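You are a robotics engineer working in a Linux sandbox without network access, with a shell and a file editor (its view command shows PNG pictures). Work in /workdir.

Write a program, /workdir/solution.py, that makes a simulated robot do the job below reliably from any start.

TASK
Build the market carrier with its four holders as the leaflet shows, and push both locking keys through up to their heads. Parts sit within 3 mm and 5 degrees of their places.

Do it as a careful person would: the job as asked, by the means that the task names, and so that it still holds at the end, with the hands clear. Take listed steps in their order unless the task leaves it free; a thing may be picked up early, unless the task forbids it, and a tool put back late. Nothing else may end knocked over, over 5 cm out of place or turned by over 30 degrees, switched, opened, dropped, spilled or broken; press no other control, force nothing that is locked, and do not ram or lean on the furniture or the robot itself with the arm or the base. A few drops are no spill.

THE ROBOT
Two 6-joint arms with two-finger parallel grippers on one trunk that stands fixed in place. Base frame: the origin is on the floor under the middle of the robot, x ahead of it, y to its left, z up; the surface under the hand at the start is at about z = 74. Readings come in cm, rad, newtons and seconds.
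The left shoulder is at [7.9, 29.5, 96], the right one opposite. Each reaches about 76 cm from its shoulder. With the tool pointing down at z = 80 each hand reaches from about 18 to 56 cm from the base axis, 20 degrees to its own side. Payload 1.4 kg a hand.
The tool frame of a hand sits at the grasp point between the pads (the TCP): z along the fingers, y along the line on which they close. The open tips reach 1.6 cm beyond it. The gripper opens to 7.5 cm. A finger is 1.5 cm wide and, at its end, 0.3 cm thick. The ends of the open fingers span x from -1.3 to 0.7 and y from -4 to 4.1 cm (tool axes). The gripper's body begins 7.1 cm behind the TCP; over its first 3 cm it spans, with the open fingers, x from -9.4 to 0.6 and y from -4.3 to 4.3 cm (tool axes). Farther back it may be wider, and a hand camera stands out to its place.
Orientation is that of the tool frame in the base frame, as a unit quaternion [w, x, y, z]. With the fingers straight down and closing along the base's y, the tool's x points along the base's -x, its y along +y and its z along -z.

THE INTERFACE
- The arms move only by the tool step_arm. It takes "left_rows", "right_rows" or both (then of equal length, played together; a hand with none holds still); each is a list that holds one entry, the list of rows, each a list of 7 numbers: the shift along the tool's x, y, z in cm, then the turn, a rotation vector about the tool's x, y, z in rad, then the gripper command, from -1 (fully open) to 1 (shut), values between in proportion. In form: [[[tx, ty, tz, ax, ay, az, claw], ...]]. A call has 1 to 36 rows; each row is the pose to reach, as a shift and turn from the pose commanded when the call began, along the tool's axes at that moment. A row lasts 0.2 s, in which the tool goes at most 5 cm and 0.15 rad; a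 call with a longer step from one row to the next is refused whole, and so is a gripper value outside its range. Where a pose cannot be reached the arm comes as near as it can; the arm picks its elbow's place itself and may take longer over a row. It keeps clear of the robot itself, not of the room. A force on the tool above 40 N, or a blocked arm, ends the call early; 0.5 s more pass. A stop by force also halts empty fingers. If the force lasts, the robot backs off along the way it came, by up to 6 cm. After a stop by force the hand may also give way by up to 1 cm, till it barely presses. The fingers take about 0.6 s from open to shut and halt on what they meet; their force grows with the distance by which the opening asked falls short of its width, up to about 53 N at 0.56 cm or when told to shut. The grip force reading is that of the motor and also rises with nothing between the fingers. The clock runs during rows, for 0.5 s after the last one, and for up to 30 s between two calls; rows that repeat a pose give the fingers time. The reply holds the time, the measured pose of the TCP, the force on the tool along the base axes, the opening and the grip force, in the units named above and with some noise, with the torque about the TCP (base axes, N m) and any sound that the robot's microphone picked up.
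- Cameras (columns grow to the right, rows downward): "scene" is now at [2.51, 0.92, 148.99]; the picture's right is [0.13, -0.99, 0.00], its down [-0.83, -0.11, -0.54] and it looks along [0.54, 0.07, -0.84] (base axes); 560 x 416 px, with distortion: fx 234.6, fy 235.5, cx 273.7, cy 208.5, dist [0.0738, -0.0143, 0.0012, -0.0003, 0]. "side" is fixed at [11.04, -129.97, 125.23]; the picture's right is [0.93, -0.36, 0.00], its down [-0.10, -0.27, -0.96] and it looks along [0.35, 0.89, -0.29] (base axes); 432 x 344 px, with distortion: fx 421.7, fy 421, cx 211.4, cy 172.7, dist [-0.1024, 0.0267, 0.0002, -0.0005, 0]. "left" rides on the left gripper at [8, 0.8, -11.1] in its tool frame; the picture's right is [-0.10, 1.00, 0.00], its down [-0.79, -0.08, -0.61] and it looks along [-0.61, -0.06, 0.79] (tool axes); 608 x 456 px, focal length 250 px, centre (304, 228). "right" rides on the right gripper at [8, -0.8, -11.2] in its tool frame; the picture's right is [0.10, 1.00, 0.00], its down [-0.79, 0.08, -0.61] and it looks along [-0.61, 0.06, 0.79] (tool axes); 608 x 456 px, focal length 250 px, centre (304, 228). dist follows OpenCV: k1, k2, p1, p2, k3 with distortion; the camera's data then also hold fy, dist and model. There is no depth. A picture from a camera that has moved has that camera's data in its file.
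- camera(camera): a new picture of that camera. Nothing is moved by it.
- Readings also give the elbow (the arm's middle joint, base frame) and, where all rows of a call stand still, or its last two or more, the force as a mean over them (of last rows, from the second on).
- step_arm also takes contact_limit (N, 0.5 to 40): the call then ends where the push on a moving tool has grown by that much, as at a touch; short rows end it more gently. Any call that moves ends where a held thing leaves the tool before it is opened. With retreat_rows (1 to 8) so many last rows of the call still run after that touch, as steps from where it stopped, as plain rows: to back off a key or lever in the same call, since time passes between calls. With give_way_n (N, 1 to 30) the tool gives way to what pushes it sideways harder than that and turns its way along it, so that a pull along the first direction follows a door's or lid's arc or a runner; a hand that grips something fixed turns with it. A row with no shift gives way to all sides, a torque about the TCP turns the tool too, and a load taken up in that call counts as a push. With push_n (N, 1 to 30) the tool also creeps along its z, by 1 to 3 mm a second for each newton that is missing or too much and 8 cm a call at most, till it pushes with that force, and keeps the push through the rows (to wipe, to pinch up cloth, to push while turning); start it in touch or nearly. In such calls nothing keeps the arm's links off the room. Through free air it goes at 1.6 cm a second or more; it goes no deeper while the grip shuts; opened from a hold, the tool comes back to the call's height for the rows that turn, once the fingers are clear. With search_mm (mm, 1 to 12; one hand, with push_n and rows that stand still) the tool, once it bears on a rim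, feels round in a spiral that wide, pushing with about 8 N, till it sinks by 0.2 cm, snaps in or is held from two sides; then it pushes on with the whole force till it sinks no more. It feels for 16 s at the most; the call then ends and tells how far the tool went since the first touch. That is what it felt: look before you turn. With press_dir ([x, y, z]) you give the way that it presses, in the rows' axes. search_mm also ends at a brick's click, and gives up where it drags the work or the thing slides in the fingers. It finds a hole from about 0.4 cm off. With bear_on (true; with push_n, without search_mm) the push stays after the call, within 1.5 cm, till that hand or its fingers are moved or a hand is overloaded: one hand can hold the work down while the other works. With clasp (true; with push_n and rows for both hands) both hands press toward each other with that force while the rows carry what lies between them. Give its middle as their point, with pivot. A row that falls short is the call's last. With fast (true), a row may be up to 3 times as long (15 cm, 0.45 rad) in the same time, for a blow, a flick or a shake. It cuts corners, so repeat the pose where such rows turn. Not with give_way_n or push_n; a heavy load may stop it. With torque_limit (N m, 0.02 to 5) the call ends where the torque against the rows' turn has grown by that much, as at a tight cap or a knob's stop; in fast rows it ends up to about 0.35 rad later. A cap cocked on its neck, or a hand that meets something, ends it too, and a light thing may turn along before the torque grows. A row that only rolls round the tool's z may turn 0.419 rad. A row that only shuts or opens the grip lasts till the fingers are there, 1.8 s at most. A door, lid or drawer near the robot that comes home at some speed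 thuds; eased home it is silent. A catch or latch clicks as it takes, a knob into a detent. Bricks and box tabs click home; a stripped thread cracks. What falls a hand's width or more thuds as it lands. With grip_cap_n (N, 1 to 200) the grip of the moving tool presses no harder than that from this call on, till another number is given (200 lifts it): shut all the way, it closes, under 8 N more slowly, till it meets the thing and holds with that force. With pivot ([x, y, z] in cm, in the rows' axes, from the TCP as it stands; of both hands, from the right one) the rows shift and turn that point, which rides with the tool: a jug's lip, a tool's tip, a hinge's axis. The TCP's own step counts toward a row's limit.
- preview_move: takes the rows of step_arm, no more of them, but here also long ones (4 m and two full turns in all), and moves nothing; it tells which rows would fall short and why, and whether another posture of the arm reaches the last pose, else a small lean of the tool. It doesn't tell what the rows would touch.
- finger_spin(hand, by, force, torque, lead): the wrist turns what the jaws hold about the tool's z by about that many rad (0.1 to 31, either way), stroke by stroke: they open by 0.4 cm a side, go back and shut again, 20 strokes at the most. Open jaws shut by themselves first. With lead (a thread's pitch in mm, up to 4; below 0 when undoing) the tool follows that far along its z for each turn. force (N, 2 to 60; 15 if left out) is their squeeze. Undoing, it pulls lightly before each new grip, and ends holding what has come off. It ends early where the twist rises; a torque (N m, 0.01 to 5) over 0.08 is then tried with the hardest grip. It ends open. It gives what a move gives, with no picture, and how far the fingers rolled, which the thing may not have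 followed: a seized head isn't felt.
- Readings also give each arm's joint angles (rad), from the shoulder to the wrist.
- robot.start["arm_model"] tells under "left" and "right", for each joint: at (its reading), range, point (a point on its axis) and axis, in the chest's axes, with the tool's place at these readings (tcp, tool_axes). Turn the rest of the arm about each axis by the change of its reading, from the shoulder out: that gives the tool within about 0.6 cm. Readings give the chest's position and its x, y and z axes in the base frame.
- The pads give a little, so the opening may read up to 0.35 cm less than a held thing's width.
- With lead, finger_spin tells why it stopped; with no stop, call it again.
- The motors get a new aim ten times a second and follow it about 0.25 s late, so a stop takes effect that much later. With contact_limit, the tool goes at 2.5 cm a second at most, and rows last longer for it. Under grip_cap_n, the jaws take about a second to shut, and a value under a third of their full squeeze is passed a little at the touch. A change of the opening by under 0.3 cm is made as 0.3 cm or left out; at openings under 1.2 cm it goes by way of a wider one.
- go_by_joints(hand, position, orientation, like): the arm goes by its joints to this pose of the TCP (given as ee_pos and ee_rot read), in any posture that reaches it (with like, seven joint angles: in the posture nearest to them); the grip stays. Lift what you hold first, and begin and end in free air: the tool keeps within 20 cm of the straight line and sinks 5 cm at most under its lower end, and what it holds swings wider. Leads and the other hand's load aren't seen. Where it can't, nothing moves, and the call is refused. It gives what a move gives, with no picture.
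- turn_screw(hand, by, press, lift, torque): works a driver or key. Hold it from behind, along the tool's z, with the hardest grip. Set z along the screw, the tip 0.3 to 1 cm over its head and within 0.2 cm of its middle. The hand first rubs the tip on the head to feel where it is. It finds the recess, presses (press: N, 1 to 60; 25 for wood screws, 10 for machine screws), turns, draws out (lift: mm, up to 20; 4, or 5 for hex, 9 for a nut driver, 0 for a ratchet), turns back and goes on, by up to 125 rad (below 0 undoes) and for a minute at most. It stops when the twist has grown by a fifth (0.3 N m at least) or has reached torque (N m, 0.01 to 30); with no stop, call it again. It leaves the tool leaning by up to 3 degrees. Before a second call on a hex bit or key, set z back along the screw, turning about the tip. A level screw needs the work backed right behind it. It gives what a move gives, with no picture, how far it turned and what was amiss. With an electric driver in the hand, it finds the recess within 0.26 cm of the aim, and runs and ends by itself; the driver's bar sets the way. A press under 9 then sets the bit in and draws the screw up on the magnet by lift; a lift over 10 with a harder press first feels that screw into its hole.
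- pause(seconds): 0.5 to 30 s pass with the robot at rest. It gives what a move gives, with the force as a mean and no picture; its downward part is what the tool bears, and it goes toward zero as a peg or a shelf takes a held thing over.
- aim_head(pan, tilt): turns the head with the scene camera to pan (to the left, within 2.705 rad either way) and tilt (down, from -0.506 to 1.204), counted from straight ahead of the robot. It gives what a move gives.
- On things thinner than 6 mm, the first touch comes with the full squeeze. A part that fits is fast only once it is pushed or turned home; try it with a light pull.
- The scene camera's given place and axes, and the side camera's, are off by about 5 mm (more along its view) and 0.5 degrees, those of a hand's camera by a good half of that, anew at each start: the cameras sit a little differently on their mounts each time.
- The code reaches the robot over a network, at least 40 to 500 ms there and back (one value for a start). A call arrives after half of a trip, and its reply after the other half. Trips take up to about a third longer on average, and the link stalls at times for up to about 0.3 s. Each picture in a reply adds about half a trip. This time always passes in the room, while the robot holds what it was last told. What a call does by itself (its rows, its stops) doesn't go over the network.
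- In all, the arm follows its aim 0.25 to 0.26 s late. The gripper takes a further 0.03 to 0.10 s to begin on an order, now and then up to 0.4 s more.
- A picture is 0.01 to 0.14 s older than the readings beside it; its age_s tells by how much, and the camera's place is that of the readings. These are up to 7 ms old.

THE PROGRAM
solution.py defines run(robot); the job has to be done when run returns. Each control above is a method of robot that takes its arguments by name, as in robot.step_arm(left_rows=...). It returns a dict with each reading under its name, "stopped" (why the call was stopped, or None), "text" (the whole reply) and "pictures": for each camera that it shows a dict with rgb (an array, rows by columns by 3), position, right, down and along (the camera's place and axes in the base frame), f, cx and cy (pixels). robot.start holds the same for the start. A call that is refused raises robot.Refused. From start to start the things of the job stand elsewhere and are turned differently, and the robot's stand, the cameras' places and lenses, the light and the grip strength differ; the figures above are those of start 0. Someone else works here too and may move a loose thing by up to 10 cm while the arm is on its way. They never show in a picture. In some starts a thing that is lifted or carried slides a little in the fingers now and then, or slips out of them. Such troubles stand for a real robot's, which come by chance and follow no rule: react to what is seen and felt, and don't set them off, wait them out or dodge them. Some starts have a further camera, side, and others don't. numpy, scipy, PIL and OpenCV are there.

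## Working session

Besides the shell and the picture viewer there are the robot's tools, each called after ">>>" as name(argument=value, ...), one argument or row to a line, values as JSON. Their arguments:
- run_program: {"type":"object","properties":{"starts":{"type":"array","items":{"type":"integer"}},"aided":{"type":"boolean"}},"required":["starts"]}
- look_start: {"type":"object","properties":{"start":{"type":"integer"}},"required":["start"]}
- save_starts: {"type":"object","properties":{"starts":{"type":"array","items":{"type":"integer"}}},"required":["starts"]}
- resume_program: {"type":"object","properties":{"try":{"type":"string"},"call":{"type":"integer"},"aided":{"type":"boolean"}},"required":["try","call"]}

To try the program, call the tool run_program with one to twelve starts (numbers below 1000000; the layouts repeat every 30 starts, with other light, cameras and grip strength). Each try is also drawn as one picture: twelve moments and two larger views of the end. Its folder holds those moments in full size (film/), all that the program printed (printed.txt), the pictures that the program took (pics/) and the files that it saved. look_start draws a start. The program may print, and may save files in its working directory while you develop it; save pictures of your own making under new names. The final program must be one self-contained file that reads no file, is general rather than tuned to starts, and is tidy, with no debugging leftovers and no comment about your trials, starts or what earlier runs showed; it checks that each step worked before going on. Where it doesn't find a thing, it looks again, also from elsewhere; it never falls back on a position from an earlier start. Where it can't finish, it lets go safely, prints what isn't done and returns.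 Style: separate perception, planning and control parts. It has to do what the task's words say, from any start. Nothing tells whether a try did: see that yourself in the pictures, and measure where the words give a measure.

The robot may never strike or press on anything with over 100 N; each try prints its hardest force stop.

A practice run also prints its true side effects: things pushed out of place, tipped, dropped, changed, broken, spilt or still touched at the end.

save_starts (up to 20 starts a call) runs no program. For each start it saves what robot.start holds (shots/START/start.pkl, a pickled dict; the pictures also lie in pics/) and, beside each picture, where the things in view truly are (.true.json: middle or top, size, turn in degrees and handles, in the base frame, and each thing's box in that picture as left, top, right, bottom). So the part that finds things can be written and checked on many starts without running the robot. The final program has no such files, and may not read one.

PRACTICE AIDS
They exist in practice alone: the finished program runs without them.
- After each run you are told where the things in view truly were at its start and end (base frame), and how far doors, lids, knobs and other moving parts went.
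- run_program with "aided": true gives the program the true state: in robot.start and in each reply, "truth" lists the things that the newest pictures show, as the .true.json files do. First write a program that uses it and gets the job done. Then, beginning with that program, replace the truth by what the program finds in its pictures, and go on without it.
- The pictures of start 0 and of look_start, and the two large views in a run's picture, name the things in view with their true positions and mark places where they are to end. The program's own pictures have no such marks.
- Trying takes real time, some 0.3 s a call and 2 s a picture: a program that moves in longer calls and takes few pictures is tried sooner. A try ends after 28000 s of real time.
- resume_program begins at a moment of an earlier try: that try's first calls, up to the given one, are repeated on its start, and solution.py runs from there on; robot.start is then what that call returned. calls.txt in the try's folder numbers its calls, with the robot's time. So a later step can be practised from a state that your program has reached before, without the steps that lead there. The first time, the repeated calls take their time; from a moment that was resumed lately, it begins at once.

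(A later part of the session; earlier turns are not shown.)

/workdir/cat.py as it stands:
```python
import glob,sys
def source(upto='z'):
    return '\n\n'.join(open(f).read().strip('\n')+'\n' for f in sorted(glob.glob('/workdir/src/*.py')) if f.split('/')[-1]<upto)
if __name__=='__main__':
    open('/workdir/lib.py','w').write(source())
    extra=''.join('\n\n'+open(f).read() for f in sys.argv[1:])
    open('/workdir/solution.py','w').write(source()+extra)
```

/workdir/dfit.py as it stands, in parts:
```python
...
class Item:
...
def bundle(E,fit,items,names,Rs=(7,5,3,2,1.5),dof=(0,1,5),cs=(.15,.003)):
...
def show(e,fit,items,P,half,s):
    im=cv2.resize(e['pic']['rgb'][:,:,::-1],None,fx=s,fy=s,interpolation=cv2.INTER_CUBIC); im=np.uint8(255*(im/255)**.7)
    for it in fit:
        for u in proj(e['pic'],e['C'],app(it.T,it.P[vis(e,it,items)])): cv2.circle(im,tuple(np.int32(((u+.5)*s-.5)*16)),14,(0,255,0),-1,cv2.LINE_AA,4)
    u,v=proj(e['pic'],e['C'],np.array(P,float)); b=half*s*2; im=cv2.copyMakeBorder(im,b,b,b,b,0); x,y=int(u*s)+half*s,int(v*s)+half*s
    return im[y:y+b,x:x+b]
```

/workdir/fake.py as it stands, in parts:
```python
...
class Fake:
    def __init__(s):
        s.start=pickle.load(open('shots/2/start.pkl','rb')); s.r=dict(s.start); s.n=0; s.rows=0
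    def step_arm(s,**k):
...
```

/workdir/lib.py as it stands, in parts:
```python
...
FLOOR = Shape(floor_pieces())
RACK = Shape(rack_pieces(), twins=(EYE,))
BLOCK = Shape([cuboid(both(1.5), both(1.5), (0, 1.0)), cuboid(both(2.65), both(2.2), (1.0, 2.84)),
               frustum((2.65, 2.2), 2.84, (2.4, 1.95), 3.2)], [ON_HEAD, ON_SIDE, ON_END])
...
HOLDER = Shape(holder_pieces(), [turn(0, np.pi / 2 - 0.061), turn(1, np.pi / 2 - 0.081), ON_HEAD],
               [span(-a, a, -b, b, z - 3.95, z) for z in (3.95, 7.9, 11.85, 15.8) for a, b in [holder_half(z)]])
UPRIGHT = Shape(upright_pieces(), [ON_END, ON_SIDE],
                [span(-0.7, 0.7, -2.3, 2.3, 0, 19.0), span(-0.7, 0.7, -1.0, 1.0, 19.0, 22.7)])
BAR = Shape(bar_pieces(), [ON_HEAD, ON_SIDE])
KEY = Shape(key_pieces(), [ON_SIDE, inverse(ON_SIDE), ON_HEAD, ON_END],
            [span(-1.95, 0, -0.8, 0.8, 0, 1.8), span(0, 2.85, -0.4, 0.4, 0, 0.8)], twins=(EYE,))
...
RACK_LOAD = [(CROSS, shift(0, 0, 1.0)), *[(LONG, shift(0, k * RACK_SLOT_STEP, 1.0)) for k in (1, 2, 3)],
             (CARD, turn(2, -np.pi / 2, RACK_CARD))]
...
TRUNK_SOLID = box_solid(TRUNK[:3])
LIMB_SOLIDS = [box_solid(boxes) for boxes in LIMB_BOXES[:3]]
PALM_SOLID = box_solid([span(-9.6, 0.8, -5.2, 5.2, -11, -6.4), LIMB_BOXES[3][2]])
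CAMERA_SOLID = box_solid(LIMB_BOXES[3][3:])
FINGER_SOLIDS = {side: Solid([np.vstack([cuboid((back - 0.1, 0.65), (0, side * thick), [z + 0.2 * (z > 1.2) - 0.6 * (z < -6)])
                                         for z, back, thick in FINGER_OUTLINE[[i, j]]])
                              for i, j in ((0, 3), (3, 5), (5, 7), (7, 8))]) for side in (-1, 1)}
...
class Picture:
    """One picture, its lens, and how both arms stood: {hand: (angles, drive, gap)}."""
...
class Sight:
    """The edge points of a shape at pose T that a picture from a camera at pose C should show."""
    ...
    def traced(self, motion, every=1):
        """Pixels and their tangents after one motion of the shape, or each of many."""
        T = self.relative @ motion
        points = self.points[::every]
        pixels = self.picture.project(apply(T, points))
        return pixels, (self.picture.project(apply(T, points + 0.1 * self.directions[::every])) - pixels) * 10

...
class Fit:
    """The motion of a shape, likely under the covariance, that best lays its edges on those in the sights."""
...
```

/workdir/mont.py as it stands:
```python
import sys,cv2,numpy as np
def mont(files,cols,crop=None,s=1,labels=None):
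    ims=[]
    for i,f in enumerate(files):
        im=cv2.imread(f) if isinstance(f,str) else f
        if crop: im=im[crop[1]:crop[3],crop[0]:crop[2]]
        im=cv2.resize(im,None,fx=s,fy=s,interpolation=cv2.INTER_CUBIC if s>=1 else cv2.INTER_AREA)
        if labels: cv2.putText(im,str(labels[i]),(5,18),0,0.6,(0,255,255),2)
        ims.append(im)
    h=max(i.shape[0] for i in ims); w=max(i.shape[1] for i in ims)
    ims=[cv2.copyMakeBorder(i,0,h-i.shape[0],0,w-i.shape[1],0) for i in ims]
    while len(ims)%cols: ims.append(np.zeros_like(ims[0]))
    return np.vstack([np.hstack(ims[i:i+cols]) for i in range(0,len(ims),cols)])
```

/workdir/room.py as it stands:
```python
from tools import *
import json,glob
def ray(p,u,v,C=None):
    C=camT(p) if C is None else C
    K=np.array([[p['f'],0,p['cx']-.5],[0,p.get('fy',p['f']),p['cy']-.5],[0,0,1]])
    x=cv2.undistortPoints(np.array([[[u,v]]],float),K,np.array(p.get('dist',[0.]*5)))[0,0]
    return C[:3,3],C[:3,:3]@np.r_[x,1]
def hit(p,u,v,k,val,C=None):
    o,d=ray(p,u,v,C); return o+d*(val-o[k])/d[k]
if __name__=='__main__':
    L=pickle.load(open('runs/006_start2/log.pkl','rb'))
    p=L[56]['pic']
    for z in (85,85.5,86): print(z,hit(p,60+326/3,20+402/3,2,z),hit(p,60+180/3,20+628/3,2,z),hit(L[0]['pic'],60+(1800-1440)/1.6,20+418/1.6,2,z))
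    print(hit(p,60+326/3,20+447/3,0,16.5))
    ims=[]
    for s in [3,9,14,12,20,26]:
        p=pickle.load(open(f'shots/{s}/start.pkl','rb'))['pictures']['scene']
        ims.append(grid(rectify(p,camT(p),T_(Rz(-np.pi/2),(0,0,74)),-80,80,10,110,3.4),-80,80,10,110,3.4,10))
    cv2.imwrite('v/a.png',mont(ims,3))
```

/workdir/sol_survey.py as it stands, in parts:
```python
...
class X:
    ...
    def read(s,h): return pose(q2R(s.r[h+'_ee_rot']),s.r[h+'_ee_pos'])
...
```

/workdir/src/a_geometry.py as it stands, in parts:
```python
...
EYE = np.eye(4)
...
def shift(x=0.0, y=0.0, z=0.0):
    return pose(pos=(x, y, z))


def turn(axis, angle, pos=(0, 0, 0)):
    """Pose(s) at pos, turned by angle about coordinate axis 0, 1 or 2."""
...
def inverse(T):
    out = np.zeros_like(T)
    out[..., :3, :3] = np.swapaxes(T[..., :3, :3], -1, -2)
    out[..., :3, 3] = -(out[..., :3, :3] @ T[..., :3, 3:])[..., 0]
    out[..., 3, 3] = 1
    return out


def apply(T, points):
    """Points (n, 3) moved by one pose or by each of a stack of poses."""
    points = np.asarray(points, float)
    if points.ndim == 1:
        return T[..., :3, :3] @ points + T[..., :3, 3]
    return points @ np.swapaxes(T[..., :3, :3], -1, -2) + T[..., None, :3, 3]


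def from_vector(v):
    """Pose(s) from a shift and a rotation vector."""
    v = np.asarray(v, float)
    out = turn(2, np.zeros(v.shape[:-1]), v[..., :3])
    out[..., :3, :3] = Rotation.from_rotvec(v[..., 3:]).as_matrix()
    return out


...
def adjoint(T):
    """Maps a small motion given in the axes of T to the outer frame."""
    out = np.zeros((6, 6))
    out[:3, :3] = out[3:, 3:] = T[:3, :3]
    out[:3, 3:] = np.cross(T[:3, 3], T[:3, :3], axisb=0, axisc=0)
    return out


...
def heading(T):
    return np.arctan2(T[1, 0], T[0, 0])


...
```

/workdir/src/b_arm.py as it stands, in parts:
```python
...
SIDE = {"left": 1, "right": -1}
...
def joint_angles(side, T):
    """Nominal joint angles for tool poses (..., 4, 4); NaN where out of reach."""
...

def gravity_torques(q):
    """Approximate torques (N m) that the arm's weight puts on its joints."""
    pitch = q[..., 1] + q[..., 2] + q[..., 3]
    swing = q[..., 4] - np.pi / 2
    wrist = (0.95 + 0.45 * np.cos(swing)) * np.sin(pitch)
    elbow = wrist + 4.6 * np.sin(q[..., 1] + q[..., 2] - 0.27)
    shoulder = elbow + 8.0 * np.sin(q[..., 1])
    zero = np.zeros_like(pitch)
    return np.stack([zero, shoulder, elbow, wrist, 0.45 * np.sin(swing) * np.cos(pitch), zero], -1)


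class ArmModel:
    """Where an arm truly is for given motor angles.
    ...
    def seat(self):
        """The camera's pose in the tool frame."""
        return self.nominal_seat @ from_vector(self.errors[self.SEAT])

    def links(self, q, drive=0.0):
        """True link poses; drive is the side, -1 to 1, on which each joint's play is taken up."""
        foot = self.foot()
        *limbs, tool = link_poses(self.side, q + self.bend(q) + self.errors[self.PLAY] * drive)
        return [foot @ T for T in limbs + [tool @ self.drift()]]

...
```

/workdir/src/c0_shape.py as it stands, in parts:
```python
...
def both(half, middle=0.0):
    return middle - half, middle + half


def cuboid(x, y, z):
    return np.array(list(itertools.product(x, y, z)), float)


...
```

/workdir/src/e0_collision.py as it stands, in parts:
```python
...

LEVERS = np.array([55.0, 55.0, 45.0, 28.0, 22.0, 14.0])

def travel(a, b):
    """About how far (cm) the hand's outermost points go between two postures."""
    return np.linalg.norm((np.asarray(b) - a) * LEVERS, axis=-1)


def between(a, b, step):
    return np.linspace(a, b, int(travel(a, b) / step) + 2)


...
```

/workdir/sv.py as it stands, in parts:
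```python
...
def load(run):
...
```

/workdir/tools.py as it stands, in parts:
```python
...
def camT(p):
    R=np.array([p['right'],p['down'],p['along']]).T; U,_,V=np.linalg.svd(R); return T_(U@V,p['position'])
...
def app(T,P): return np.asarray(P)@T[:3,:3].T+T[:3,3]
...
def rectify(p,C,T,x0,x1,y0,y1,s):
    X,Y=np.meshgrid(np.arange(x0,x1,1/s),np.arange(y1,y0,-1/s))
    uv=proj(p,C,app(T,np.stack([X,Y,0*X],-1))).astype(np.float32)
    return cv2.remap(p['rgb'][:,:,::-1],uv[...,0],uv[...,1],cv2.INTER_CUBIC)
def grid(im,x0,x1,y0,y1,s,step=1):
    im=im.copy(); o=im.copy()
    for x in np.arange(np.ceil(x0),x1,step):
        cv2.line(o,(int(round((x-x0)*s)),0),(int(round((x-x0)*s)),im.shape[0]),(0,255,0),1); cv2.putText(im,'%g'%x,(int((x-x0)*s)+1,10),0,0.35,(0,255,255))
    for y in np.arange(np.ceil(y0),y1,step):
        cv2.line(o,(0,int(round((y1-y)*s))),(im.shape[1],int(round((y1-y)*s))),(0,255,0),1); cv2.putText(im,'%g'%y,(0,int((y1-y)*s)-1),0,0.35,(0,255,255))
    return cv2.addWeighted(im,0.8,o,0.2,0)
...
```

```bash
cd /workdir; cat > src/d1_scene.py <<'E'
# ======================================================================================
# Perception: one estimate of arms, cameras and parts together
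# ======================================================================================

TABLE_TOP = 74.0


def lying(slide, spin):
    """Spreads of a thing that lies flat on something and is this uncertain in place and heading."""
    return np.array([slide, slide, 0.015, 0.002, 0.002, spin])


class Thing:
    """A part. It rides on its parent: a hand, another thing, or None for the table."""

    def __init__(self, name, shape, slot):
        self.name, self.shape, self.slot = name, shape, slot
        self.parent = self.local = None
        self.seen = self.missed = 0

    @property
    def known(self):
        return self.local is not None


class Scene:
    """A Kalman filter over the errors of both arms, the head camera and every part's pose."""

    SLOTS = {"left": slice(0, 36), "right": slice(36, 72), "scene": slice(72, 78)}
    ROOM_FOR = 24

    def __init__(self, seats, postures):
        self.arms = {hand: ArmModel(hand, seats[hand]) for hand in SIDE}
        self.head = np.zeros(6)
        self.postures = dict(postures)
        self.things = []
        self.rng = np.random.default_rng(1)
        spreads = np.r_[ArmModel.SPREAD, ArmModel.SPREAD, 0.5, 0.5, 0.9, [0.009] * 3, np.zeros(6 * self.ROOM_FOR)]
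        self.covariance = np.diag(spreads ** 2)

    # ---- where things are, and how that depends on the errors

    def tool(self, hand, postures=None):
        return self.arms[hand].tool(*(postures or self.postures)[hand][:2])

    def pose(self, item, postures=None):
        """The pose of a thing, of a hand, or of the base frame (None)."""
        if item is None:
            return EYE
        if item in SIDE:
            return self.tool(item, postures)
        return self.pose(item.parent, postures) @ item.local

    def sensitivity(self, item, postures=None):
        """The motion, in the base frame, of a thing or hand for each of the errors."""
        out = np.zeros((6, len(self.covariance)))
        if item in SIDE:
            out[:, self.SLOTS[item]] = self.arms[item].sensitivity(*(postures or self.postures)[item][:2])
        elif item is not None:
            out = self.sensitivity(item.parent, postures)
            out[:, item.slot] = adjoint(self.pose(item, postures))
        return out

    def camera(self, picture):
        if picture.camera in SIDE:
            return self.tool(picture.camera, picture.postures) @ self.arms[picture.camera].seat()
        return picture.given @ from_vector(self.head)

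    def camera_sensitivity(self, picture):
        slot, in_hand = self.SLOTS[picture.camera], picture.camera in SIDE
        out = self.sensitivity(picture.camera if in_hand else None, picture.postures)
        out[:, slot][:, ArmModel.SEAT if in_hand else slice(6)] = adjoint(self.camera(picture))
        return out

    def doubt(self, item, other, T):
        """Spreads of one item's pose against another's, at the pose T and along its axes."""
        rows = adjoint(inverse(T)) @ (self.sensitivity(item) - self.sensitivity(other))
        return np.sqrt(np.diag(rows @ self.covariance @ rows.T))

    def known(self, shape=None):
        return [t for t in self.things if t.known and shape in (None, t.shape)]

    def robot_screens(self, picture):
        """The robot's own parts that can stand before a camera."""
        out = [(TRUNK_SOLID, EYE, 0.3)]
        for hand, (q, drive, gap) in picture.postures.items():
            *limbs, tool = self.arms[hand].links(q, drive)
            own = hand == picture.camera
            out += [(solid, T, 0.0) for solid, T in zip(LIMB_SOLIDS, limbs)]
            out += [(FINGER_SOLIDS[side], tool @ shift(y=side * gap / 2), 0.13 if own else 0.3) for side in (-1, 1)]
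            out += [(PALM_SOLID, tool, 0.0)] + ([] if own else [(CAMERA_SOLID, tool, 0.0)])
        return out

    def screens(self, picture):
        """For each known thing, and for the robot under None: what it may hide."""
        out = {thing: [(thing.shape, self.pose(thing, picture.postures), -0.01)] for thing in self.known()}
        return {None: self.robot_screens(picture), **out}

    # ---- changes

    def add(self, name, shape):
        first = 78 + 6 * len(self.things)
        self.things.append(Thing(name, shape, slice(first, first + 6)))
        return self.things[-1]

    def put(self, thing, parent, T, spreads, axes=None):
        """Start afresh on a thing: it rides on the parent, at the pose T in the base frame."""
        thing.parent, thing.local = parent, inverse(self.pose(parent)) @ T
        thing.seen = thing.missed = 0
        self.covariance[thing.slot] = self.covariance[:, thing.slot] = 0
        self.loosen(thing, spreads, axes)

    def loosen(self, thing, spreads, axes=None):
        """Allow for a motion of the thing with these spreads, about its origin and the base's axes unless others are given."""
        T = self.pose(thing)
        rows = adjoint(inverse(T) @ (shift(*T[:3, 3]) if axes is None else axes)) * spreads
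        self.covariance[thing.slot, thing.slot] += rows @ rows.T

    def moved(self, postures):
        """The arms now stand so; their drift is forgotten as far as they have gone."""
        for hand, (q, _, _) in postures.items():
            kept = np.exp(-travel(q, self.postures[hand][0]) / 25)
            drift = np.arange(len(self.covariance))[self.SLOTS[hand]][ArmModel.DRIFT]
            self.arms[hand].errors[ArmModel.DRIFT] *= kept
            self.covariance[drift] *= kept
            self.covariance[:, drift] *= kept
            self.covariance[drift, drift] += (1 - kept ** 2) * ArmModel.SPREAD[ArmModel.DRIFT] ** 2
        self.postures = dict(postures)

    def correct(self, change):
        for hand, arm in self.arms.items():
            arm.errors += change[self.SLOTS[hand]]
        self.head += change[self.SLOTS["scene"]]
        for thing in self.known():
            thing.local = thing.local @ from_vector(change[thing.slot])

    # ---- pictures

    def sight(self, picture, thing, screens):
        others = [s for owner, group in screens.items() if owner is not thing for s in group]
        return Sight(picture, self.camera(picture), thing.shape, self.pose(thing, picture.postures), others)

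    def observe(self, picture, things=None):
        """Learn from a picture. Returns the fits of the things that it showed."""
        screens = self.screens(picture)
        sights = {thing: self.sight(picture, thing, screens) for thing in things or self.known()}
        fits = {}
        for thing in sorted(sights, key=lambda t: -len(sights[t])):
            sight = sights[thing]
            if len(sight) < 12:
                break
            fit = self.match(sight, thing)
            if fit and self.shifted(sight, fit) > 5:
                screens = self.screens(picture)
                sights = {t: self.sight(picture, t, screens) for t in sights}
                fit = self.match(sights[thing], thing) if len(sights[thing]) >= 12 else None
            if fit:
                fits[thing] = fit
                thing.seen, thing.missed = thing.seen + 1, 0
            elif len(sight) >= 25:
                thing.missed += 1
        return fits

    @staticmethod
    def shifted(sight, fit):
        """How many pixels the fit moved the edges."""
        return np.linalg.norm(sight.traced(from_vector(fit.motion))[0] - sight.traced(EYE)[0], axis=1).mean()

    def match(self, sight, thing):
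        """Fit one thing to a picture and, if it is there, update the estimate; a long step moves the mean only."""
        picture = sight.picture
        T = self.pose(thing, picture.postures)
        sight.relative = inverse(self.camera(picture)) @ T
        rows = adjoint(inverse(T)) @ (self.sensitivity(thing, picture.postures) - self.camera_sensitivity(picture))
        middle = adjoint(shift(*sight.points.mean(0)))
        blur = np.linalg.norm(apply(sight.relative, sight.points.mean(0))) / picture.focal[0]
        noise = middle * np.r_[[0.01 + 0.12 * blur] * 3, [0.0008 + 0.12 * blur / thing.shape.radius] * 3]
        expected = rows @ self.covariance @ rows.T + noise @ noise.T
        fit = Fit([sight], expected, self.rng)
        if fit.share < 0.3 + 2 / len(sight) or fit.bare > 0.25 or fit.surprise > 45:
            return None
        gain = self.covariance @ rows.T @ fit.prior
        self.correct(gain @ fit.motion)
        if self.shifted(sight, fit) <= 5:
            self.covariance -= gain @ (expected - np.linalg.inv(fit.prior + fit.information)) @ gain.T
            self.covariance = (self.covariance + self.covariance.T) / 2
        return fit
E
cat > off.py <<'E'
import pickle,time,sys,json
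from lib import *
from mont import mont
np.set_printoptions(suppress=True,linewidth=170,precision=2)
def q2R(q): return Rotation.from_quat([q[1],q[2],q[3],q[0]]).as_matrix()
def flat(x,y,yaw,z=74): return turn(2,np.radians(yaw),(x,y,z))
def rd(r,h): return pose(q2R(r[h+'_ee_rot']),r[h+'_ee_pos'])
def postures(r,cmd=None):
    out={}
    for h in SIDE:
        q=joint_angles(SIDE[h],rd(r,h)); d=np.tanh((joint_angles(SIDE[h],cmd[h])-q)/.003) if cmd else np.zeros(6)
        out[h]=(q,d,r[h+'_finger_gap'])
    return out
def seats(st): return {h:inverse(rd(st,h))@Picture(h,st['pictures'][h],None).given for h in SIDE}
def overlay(sc,pic,s=2,things=None,gamma=.75):
    im=cv2.resize(pic.rgb[:,:,::-1],None,fx=s,fy=s,interpolation=cv2.INTER_CUBIC); im=np.uint8(255*(im/255)**gamma); scr=sc.screens(pic)
    for t in things or sc.known():
        si=sc.sight(pic,t,scr)
        for u in si.traced(EYE)[0]: cv2.circle(im,tuple(np.int32(((u+.5)*s-.5)*16)),8*s,(0,255,0) if not t.missed else (255,0,255),-1,cv2.LINE_AA,4)
    return im
def desc(T): return '%s %s'%(T[:3,3].round(2),np.degrees(Rotation.from_matrix(T[:3,:3]).as_euler('xyz')).round(1))
E
cat > t1.py <<'E'
from off import *
st=pickle.load(open('shots/2/start.pkl','rb'))
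sc=Scene(seats(st),postures(st))
def add(n,sh,T,s=(.3,.03)): t=sc.add(n,sh); sc.put(t,None,T,lying(*s)); return t
add('floor',FLOOR,flat(41.5,7.9,-93)); add('bar',BAR,flat(25.6,6.5,-90)); r=add('rack',RACK,flat(37.8,-25.7,0))
for i,(sh,T) in enumerate(RACK_LOAD): t=sc.add('r%d'%i,sh); sc.put(t,r,sc.pose(r)@T,np.array([.1,.05,.02,.03,.03,.005]))
add('up0',UPRIGHT,flat(54.5,-29.1,101)); add('up1',UPRIGHT,flat(50.9,-40.3,-132))
add('key0',KEY,flat(19,14.1,-51)@shift(-.45)); add('key1',KEY,flat(19.3,22.3,97)@shift(-.45))
for i,a in enumerate([(26.5,27.8,-94),(25.5,47.7,55),(23.5,37.5,110),(69.3,42.9,-99)]): add('b%d'%i,BLOCK,flat(*a),(.5,.1))
for i,a in enumerate([(36.7,29.1,90),(37.4,44.7,101),(48.4,29.4,86),(50,42,85)]): add('h%d'%i,HOLDER,flat(*a),(.6,.08))
L=pickle.load(open('runs/011_start2/log.pkl','rb'))
for i,e in enumerate(L):
    P=postures(e['r'],e['cmd']); sc.moved(P); pic=Picture(e['cam'],e['pic'],P); t=time.time(); f=sc.observe(pic)
    print(i,e['cam'],'%.2f'%(time.time()-t),' '.join('%s:%d/%.2f/%.0f'%(k.name,v.count,v.share,v.surprise) for k,v in f.items()),'| miss',[t.name for t in sc.known() if t.missed])
for t in sc.known(): print(t.name,desc(sc.pose(t)))
for h in SIDE: print(np.degrees(sc.arms[h].errors[6:12]),sc.arms[h].errors[24:27],np.degrees(sc.arms[h].errors[18:24]))
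E
cat >> src/a_geometry.py <<'E'
E
python3 - <<'E'
s=open('/workdir/src/e0_collision.py').read()
a=s.index('LEVERS ='); b=s.index('def between')
lev=s[a:b]
open('/workdir/src/e0_collision.py','w').write(s[:a]+s[b:])
t=open('/workdir/src/b_arm.py').read()
t=t.replace('def gravity_torques',lev+'def gravity_torques')
open('/workdir/src/b_arm.py','w').write(t)
E
python3 cat.py; python3 t1.py
```

```text
0 scene 0.39 floor:206/0.88/2 rack:189/0.91/0 h0:105/0.87/0 h2:102/0.82/0 h3:87/0.80/0 bar:79/0.96/0 h1:84/0.90/1 up0:69/0.86/1 up1:47/0.92/0 r0:35/0.81/1 r1:41/0.92/0 b0:31/0.76/0 r2:32/0.84/0 b1:29/0.82/1 b2:31/0.71/3 r3:20/0.93/0 b3:27/0.83/1 | miss []
1 left 0.41 floor:292/0.93/0 h0:220/0.78/3 h1:213/0.75/1 h3:161/0.75/1 h2:90/0.77/1 | miss []
2 left 0.23 floor:273/0.86/0 h0:243/0.75/4 h2:137/0.81/2 h3:63/0.74/0 h1:43/0.74/1 | miss []
3 left 0.22 floor:213/0.90/0 h0:127/0.73/9 bar:62/0.92/1 b2:51/0.85/5 b1:33/0.89/0 h3:50/0.85/6 b0:18/0.90/0 h1:16/0.87/0 | miss []
4 left 0.16 floor:335/0.89/8 h0:180/0.72/2 b0:81/0.92/2 h2:65/0.92/1 b2:62/0.89/4 b1:33/0.92/1 h1:27/0.82/0 key1:19/0.94/0 h3:14/0.63/1 | miss []
5 left 0.15 floor:372/0.90/12 h0:307/0.76/8 h3:223/0.78/1 h1:199/0.73/4 h2:95/0.74/2 b3:29/0.90/1 | miss []
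6 left 0.17 floor:239/0.94/1 h0:221/0.80/7 h2:167/0.76/6 bar:103/0.94/0 b0:90/0.93/0 b2:78/0.87/2 key1:56/0.84/1 key0:53/0.84/0 | miss []
7 left 0.14 floor:209/0.94/5 h0:158/0.78/6 h2:92/0.82/2 h1:55/0.84/1 b1:42/0.95/0 | miss []
8 left 0.21 h0:168/0.78/5 b0:140/0.78/18 b2:109/0.85/2 h2:52/0.81/1 h1:43/0.90/1 b1:39/0.93/0 floor:22/0.95/1 | miss []
9 left 0.17 b0:145/0.86/0 h0:113/0.73/5 b2:97/0.81/1 h1:67/0.85/0 b1:18/0.82/0 | miss []
10 left 0.14 floor:316/0.89/3 b0:133/0.91/4 key1:90/0.76/1 key0:62/0.74/0 h0:42/0.87/3 bar:40/0.88/0 | miss []
11 left 0.12 key1:94/0.81/2 bar:92/0.88/4 floor:67/0.76/4 b0:56/0.96/1 key0:39/0.74/1 | miss []
12 left 0.12 bar:159/0.95/5 key1:87/0.80/1 key0:67/0.73/1 floor:55/0.77/2 | miss []
13 left 0.15 floor:212/0.88/6 bar:106/0.94/2 key0:93/0.75/1 key1:52/0.66/0 b2:43/0.90/0 b0:33/0.91/0 | miss []
14 left 0.13 bar:134/0.94/9 floor:104/0.73/1 key0:59/0.85/1 key1:56/0.79/1 rack:48/0.92/1 r4:17/0.82/0 | miss []
15 left 0.14 floor:373/0.86/1 bar:115/0.93/0 key0:64/0.81/0 b2:44/0.82/0 key1:30/0.72/1 b0:27/0.85/0 | miss []
16 left 0.12 floor:154/0.89/4 bar:143/0.96/5 key0:103/0.75/1 rack:33/0.85/1 | miss []
17 left 0.13 floor:507/0.89/4 bar:131/0.92/1 key0:91/0.79/1 key1:20/0.66/0 | miss []
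18 left 0.13 floor:397/0.87/6 bar:134/0.93/1 key0:68/0.81/2 b2:59/0.89/1 key1:44/0.76/2 b0:31/0.88/0 | miss []
19 left 0.12 floor:247/0.87/3 bar:103/0.87/3 key0:53/0.85/0 key1:28/0.81/0 | miss []
20 right 0.30 up0:110/0.91/0 | miss []
21 right 0.43 up0:150/0.90/0 rack:126/0.90/4 up1:77/0.88/3 r0:55/0.89/0 r1:17/0.94/0 | miss []
22 right 0.24 up0:124/0.88/1 | miss []
23 right 0.12 up1:127/0.88/1 up0:103/0.81/8 | miss []
24 right 0.12 up1:163/0.90/0 up0:112/0.73/3 | miss []
25 right 0.10 up1:150/0.86/6 up0:103/0.81/3 | miss []
26 right 0.20 rack:281/0.94/0 r1:89/0.93/0 floor:106/0.89/2 r0:100/0.84/2 r2:77/0.96/1 r3:70/0.90/0 up1:20/0.84/2 | miss []
27 right 0.20 rack:272/0.95/1 r2:113/0.95/1 r1:111/0.92/2 r0:103/0.93/0 r3:92/0.91/1 floor:44/0.93/2 up1:17/0.81/0 | miss []
28 right 0.16 floor:388/0.86/16 rack:290/0.92/5 up0:120/0.89/0 r2:92/0.93/2 r3:92/0.92/0 r0:83/0.85/0 r1:78/0.93/0 up1:70/0.90/0 | miss []
29 right 0.20 floor:216/0.87/14 rack:144/0.87/3 r1:134/0.94/3 r2:123/0.89/1 r3:100/0.88/0 r0:94/0.91/0 h2:66/0.85/1 h3:46/0.80/1 r4:42/0.82/2 h0:35/0.82/0 bar:19/0.96/0 | miss ['b3']
30 right 0.12 rack:111/0.86/3 r0:57/0.76/3 r4:47/0.65/6 r1:40/0.76/1 r2:18/0.58/1 | miss ['b3']
31 right 0.14 rack:212/0.93/3 r0:118/0.86/1 r1:113/0.91/2 r4:85/0.70/17 up0:57/0.94/1 r2:55/0.74/0 up1:29/0.84/2 | miss ['b3']
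32 right 0.15 floor:285/0.90/5 rack:160/0.89/2 r3:96/0.91/1 r2:78/0.87/1 r1:74/0.81/1 r4:46/0.67/0 bar:13/0.92/0 | miss ['b3']
floor [41.54  7.9  74.  ] [  0.1  -0.  -93. ]
bar [25.57  6.59 74.01] [ -0.2   0.  -90.1]
rack [ 37.74 -25.65  73.99] [-0.1  0.1 -0.1]
r0 [ 37.81 -25.68  75.  ] [-0.2  0.2 -0.1]
r1 [ 37.82 -21.45  74.98] [-0.1  0.2 -0.1]
r2 [ 37.81 -17.27  74.98] [-0.3  0.1 -0.1]
r3 [ 37.8  -13.03  74.98] [ 0.1  0.1 -0.1]
r4 [ 23.05 -19.33  75.38] [  2.5   0.6 -90.2]
up0 [ 54.59 -29.16  74.01] [-0.  -0.  99.7]
up1 [ 50.94 -40.49  74.  ] [  -0.1   -0.1 -132.4]
key0 [18.68 14.5  74.  ] [ -0.   -0.  -51.5]
key1 [19.31 21.96 73.99] [ 0.  -0.  96.6]
b0 [26.53 27.96 74.01] [ -0.    0.  -93.9]
b1 [25.55 48.01 74.  ] [ 0.  -0.  54.3]
b2 [22.95 38.06 74.  ] [ -0.1  -0.1 120.6]
b3 [69.57 43.06 74.  ] [  0.    0.  -99.9]
h0 [36.8  29.27 74.01] [-0.  -0.1 89.8]
h1 [37.49 44.94 74.  ] [  0.   -0.  101.4]
h2 [48.58 29.48 74.  ] [ 0.  -0.  85.3]
h3 [48.29 42.07 73.99] [ 0.   0.  90.3]
[ 0.36 -0.    0.47  2.57  1.09  4.63] [ 0.02 -0.16 -0.38] [-0.16 -0.11  0.02  0.03 -0.01  0.08]
[ 0.54  0.5   0.07 -0.47  1.82 -2.77] [-0.01 -0.43  0.17] [-0.15 -0.04 -0.05 -0.02 -0.03  0.06]
```

```bash
cd /workdir; cat > t2.py <<'E'
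from off import *
import tools,glob
ims=[]
for s in [0,2,3,5,9,12,13,14,17,20,22,26]:
    st=pickle.load(open(f'shots/{s}/start.pkl','rb')); tr=json.load(open(glob.glob(f'shots/{s}/pics/*scene.true.json')[0]))
    if s==0: print(tr if not isinstance(tr,dict) else {k:(v[:1] if isinstance(v,list) else v) for k,v in tr.items()})
    p=st['pictures']['scene']
    ims.append(tools.grid(tools.rectify(p,tools.camT(p),turn(2,-np.pi/2,(0,0,74)),-75,75,10,110,3.1),-75,75,10,110,3.1,10))
    cv2.putText(ims[-1],str(s),(20,40),0,1,(255,255,255),2)
cv2.imwrite('v/a.png',mont(ims,4))
E
python3 t2.py | cut -c1-600
```

```text
{'time_s': 0.0, 'things': [{'name': 'carrier floor', 'centre': [58.6, -2.7, 74.9], 'size': [27.4, 21.6, 1.8], 'yaw': -90.0, 'tilt': 0, 'foot_top_z': [74.0, 75.8], 'box': [263, 168, 338, 222]}]}
```

View /workdir/v/a.png

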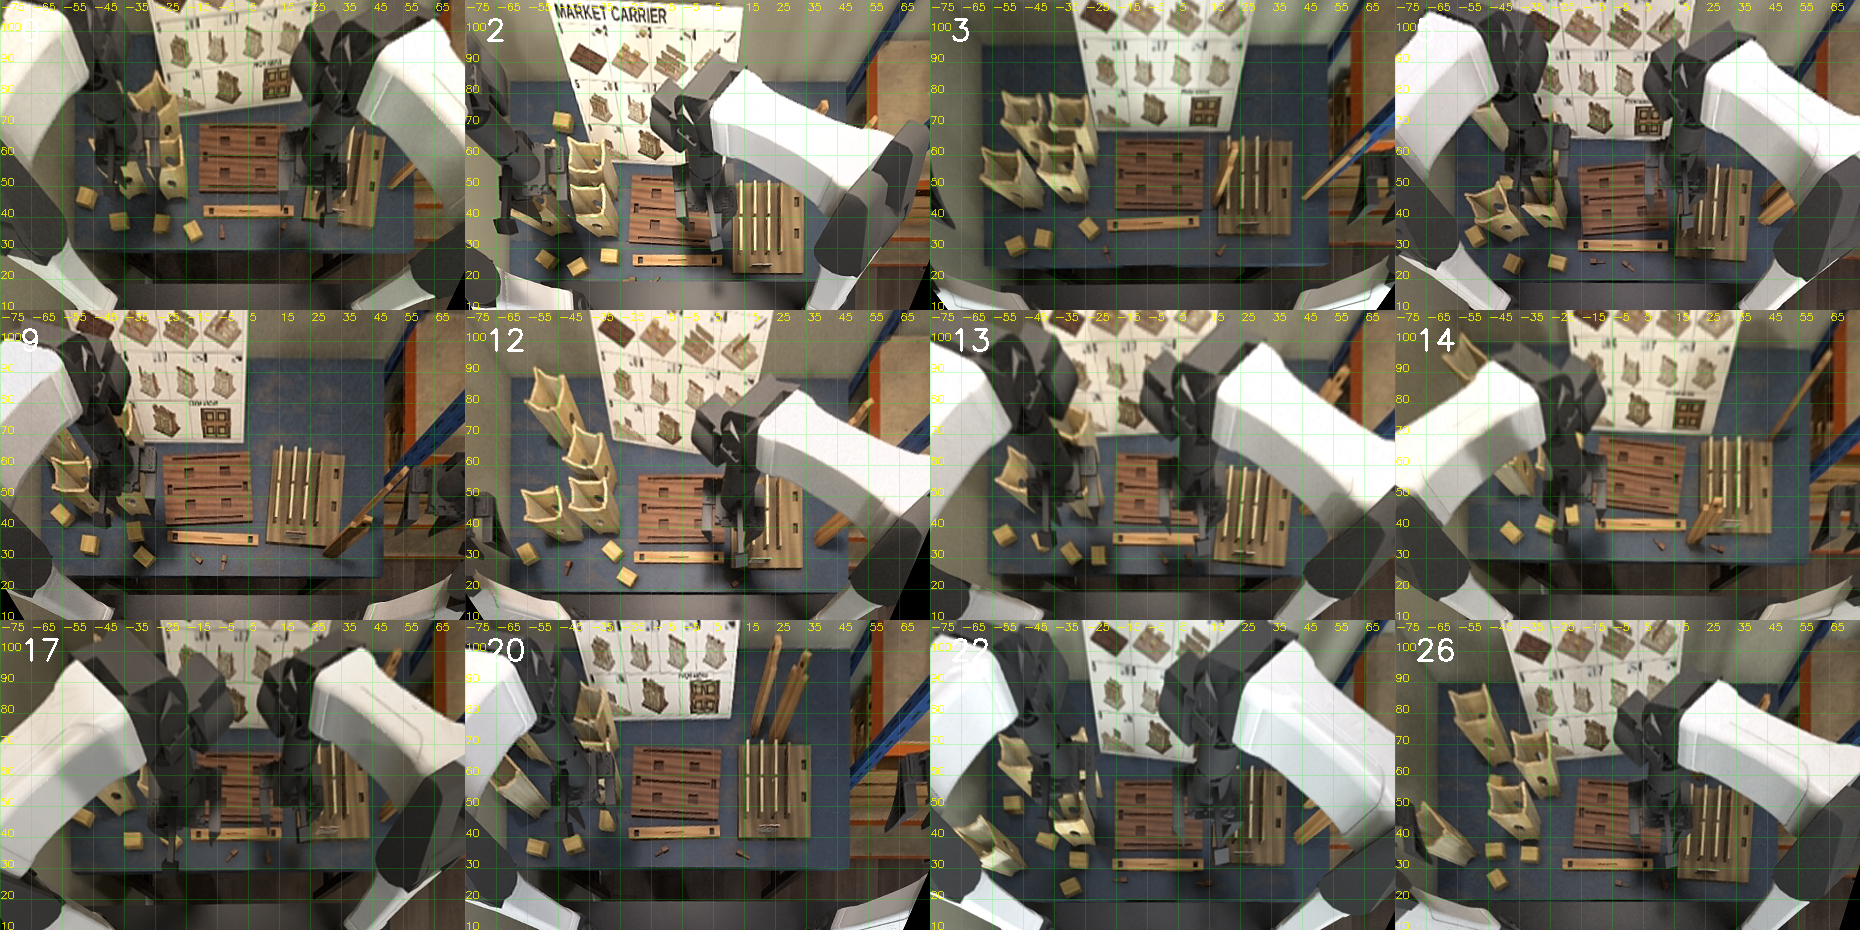

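```bash
cd /workdir; cat >> t1.py <<'E'
pickle.dump([sc.camera(Picture(e['cam'],e['pic'],postures(e['r'],e['cmd']))) for e in L],open('v/C.pkl','wb'))
E
python3 t1.py >/dev/null; cat > d3.py <<'E'
from dfit import *
import room,dfit
L,M=load('011_start2')
for e,C in zip(L,pickle.load(open('v/C.pkl','rb'))): e['C']=C
p=L[0]['pic']; px=lambda u,v:((u-1344)/1.15+60,(v-379)/1.15)
bl=room.hit(p,*px(1497,566),2,74,L[0]['C']); br=room.hit(p,*px(1636,575),2,74,L[0]['C']); print(bl,br,np.linalg.norm(bl-br))
for z in (92,96,100,104):
    tl=room.hit(p,*px(1485,449),2,z,L[0]['C']); tr=room.hit(p,*px(1652,463),2,z,L[0]['C']); print(z,tl,tr,np.linalg.norm(tl-tr),np.linalg.norm(tl-bl))
E
python3 d3.py
```

```text
[56.9  33.49 74.  ] [56.88 -9.64 74.  ] 43.12347129122435
92 [85.51 38.01 92.  ] [ 83.37 -11.47  92.  ] 49.5249154023539 34.10980864318671
96 [79.64 35.39 96.  ] [ 77.64 -10.65  96.  ] 46.07645953556304 31.70073595470533
100 [ 73.77  32.76 100.  ] [ 71.92  -9.82 100.  ] 42.62800366877218 31.00245626183272
104 [ 67.89  30.14 104.  ] [ 66.19  -9.   104.  ] 39.17954780198133 32.126717047739646
```

```bash
cd /workdir; cat >> dims.py <<'E'
def leaflet(w=21.4,dx=16.,z=26.,z0=0.):
    return [np.vstack([cuboid((0,.15),both(w),[z0]),cuboid((dx,dx+.15),both(w),[z])])]
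def table(a=35.5,b=55.5): return [cuboid(both(a),both(b),(-3,0))]
E
cat > d3.py <<'E'
from dfit import *
import room,dfit
L,M=load('011_start2')
for e,C in zip(L,pickle.load(open('v/C.pkl','rb'))): e['C']=C
dfit.coarse=lambda *a,**k:0
f=Item(Dm.leaflet,S.flat(56.9,11.9,-1.5)); E=[L[i] for i in(0,1,2,5,6,7,26,27,28,29)]
bundle(E,[f],[f],['w','dx','z','z0'],cs=(.03,.001),Rs=(12,10,7,5,3,2))
t=Item(Dm.table,S.flat(49.5,8,0)); E=[L[i] for i in(0,3,4,8,10,11,12,14,17,18,19,20,21,26,27,28,32)]
bundle(E,[t],[t,f],['a','b'],cs=(.03,.001),Rs=(12,10,7,5,3,2))
ims=[]
for i in (0,26,29,18):
    im=show(L[i],[f,t],[f,t],app(L[i]['C'],(0,0,10)),300,1); ims.append(im[70:530])
cv2.imwrite('v/a.png',mont(ims,2))
E
python3 d3.py
```

```text
Traceback (most recent call last):
  File "/workdir/d3.py", line 7, in <module>
    bundle(E,[f],[f],['w','dx','z','z0'],cs=(.03,.001),Rs=(12,10,7,5,3,2))
    ~~~~~~^^^^^^^^^^^^^^^^^^^^^^^^^^^^^^^^^^^^^^^^^^^^^^^^^^^^^^^^^^^^^^^^
  File "/workdir/dfit.py", line 36, in bundle
    k=np.flatnonzero(vis(e,it,items))
                     ~~~^^^^^^^^^^^^
  File "/workdir/dfit.py", line 19, in vis
    for o in items: k[k]=~o.S.hides(app(inv(o.T),e['C'][:3,3]),app(inv(o.T),W[k]))
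                          ^^^^^^^^^
AttributeError: 'Solid' object has no attribute 'hides'
```

View /workdir/v/a.png

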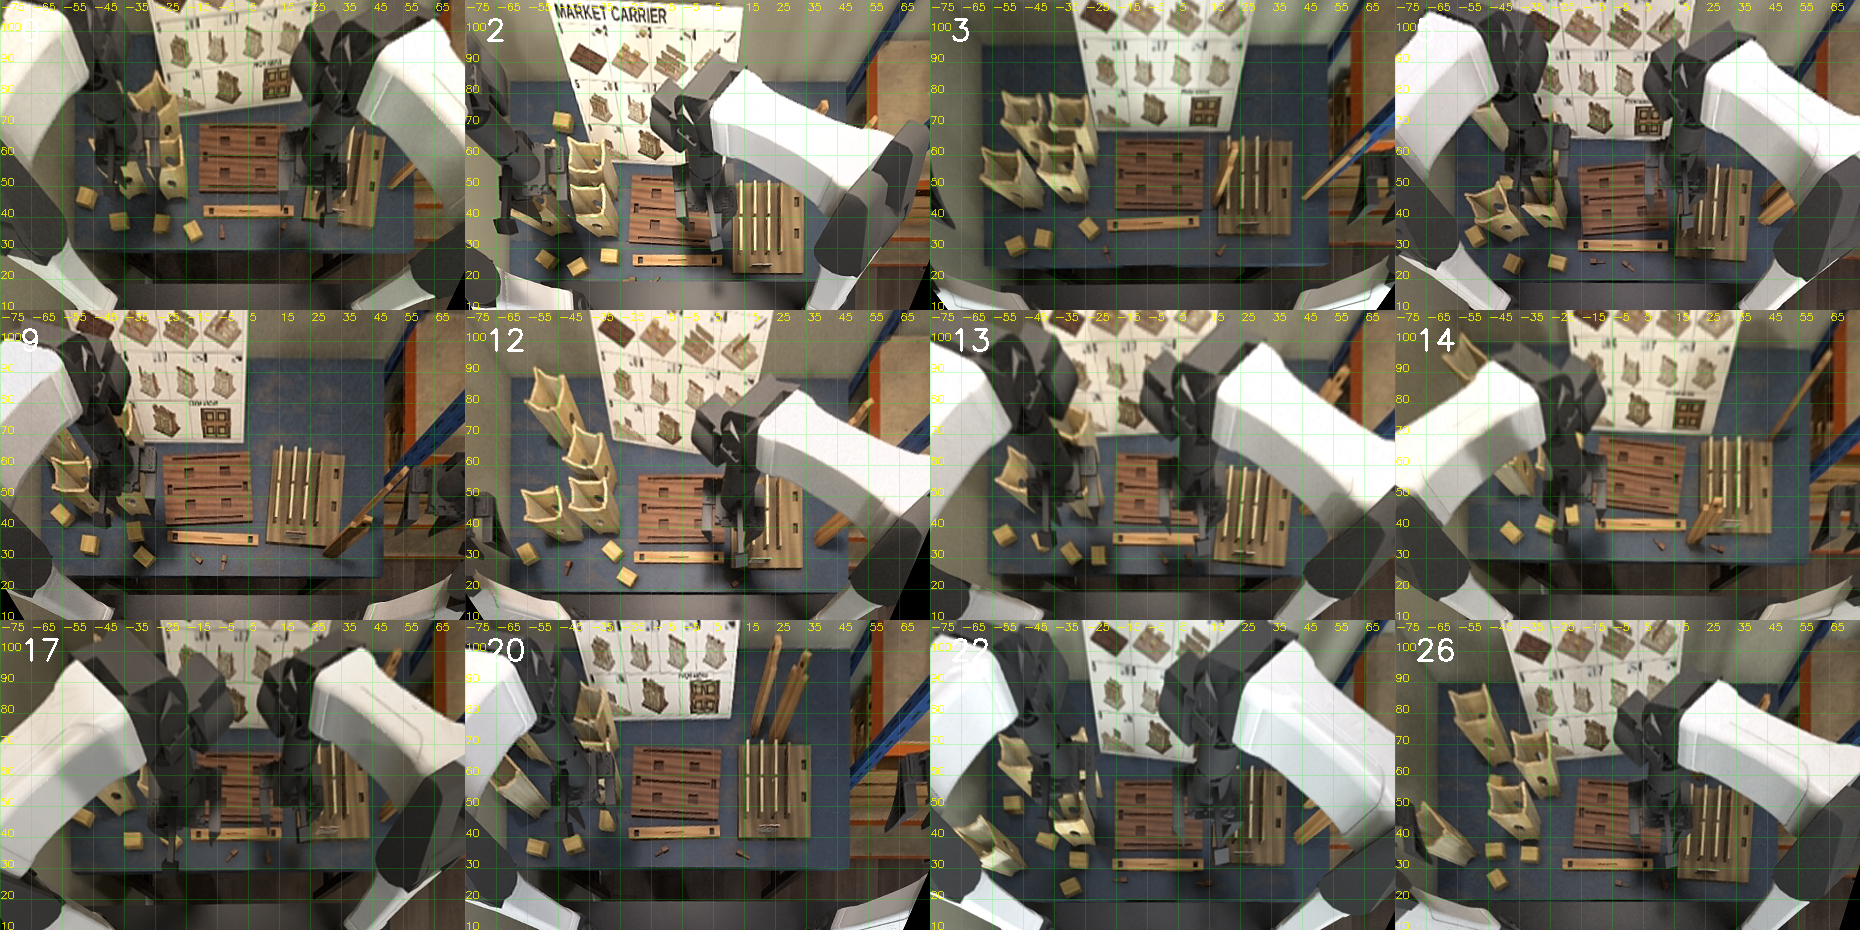

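```bash
cd /workdir; sed -i 's/~o.S.hides(\(.*\))$/~np.isfinite(o.S.entry(\1))/' dfit.py; python3 d3.py
```

```text
leaflet w=21.171(0.01) dx=15.102(0.02) z=26.553(0.02) z0=0.376(0.02) med 0.1
   [57.11 12.37 74.  ] [ 0.    0.   -2.89]
table a=34.920(0.02) b=55.100(0.02) med 0.07
   [49.63  6.8  74.  ] [ 0.    0.   -0.14]
```

```bash
cd /workdir; cat > d4.py <<'E'
from sv import *
L,M=load('011_start2')
for e,C in zip(L,pickle.load(open('v/C.pkl','rb'))): e['C']=C
ims=[]
for i in (0,27,31,28,20,25):
    e=L[i]; T=T_(np.c_[(-1,0,0),(0,0,1),(0,1,0)],(0,-52,0))
    ims.append(grid(rectify(e['pic'],e['C'],T,-120,0,30,150,4),-120,0,30,150,4,10))
cv2.imwrite('v/a.png',mont(ims,3))
E
python3 d4.py
```

```text
(no output)
```

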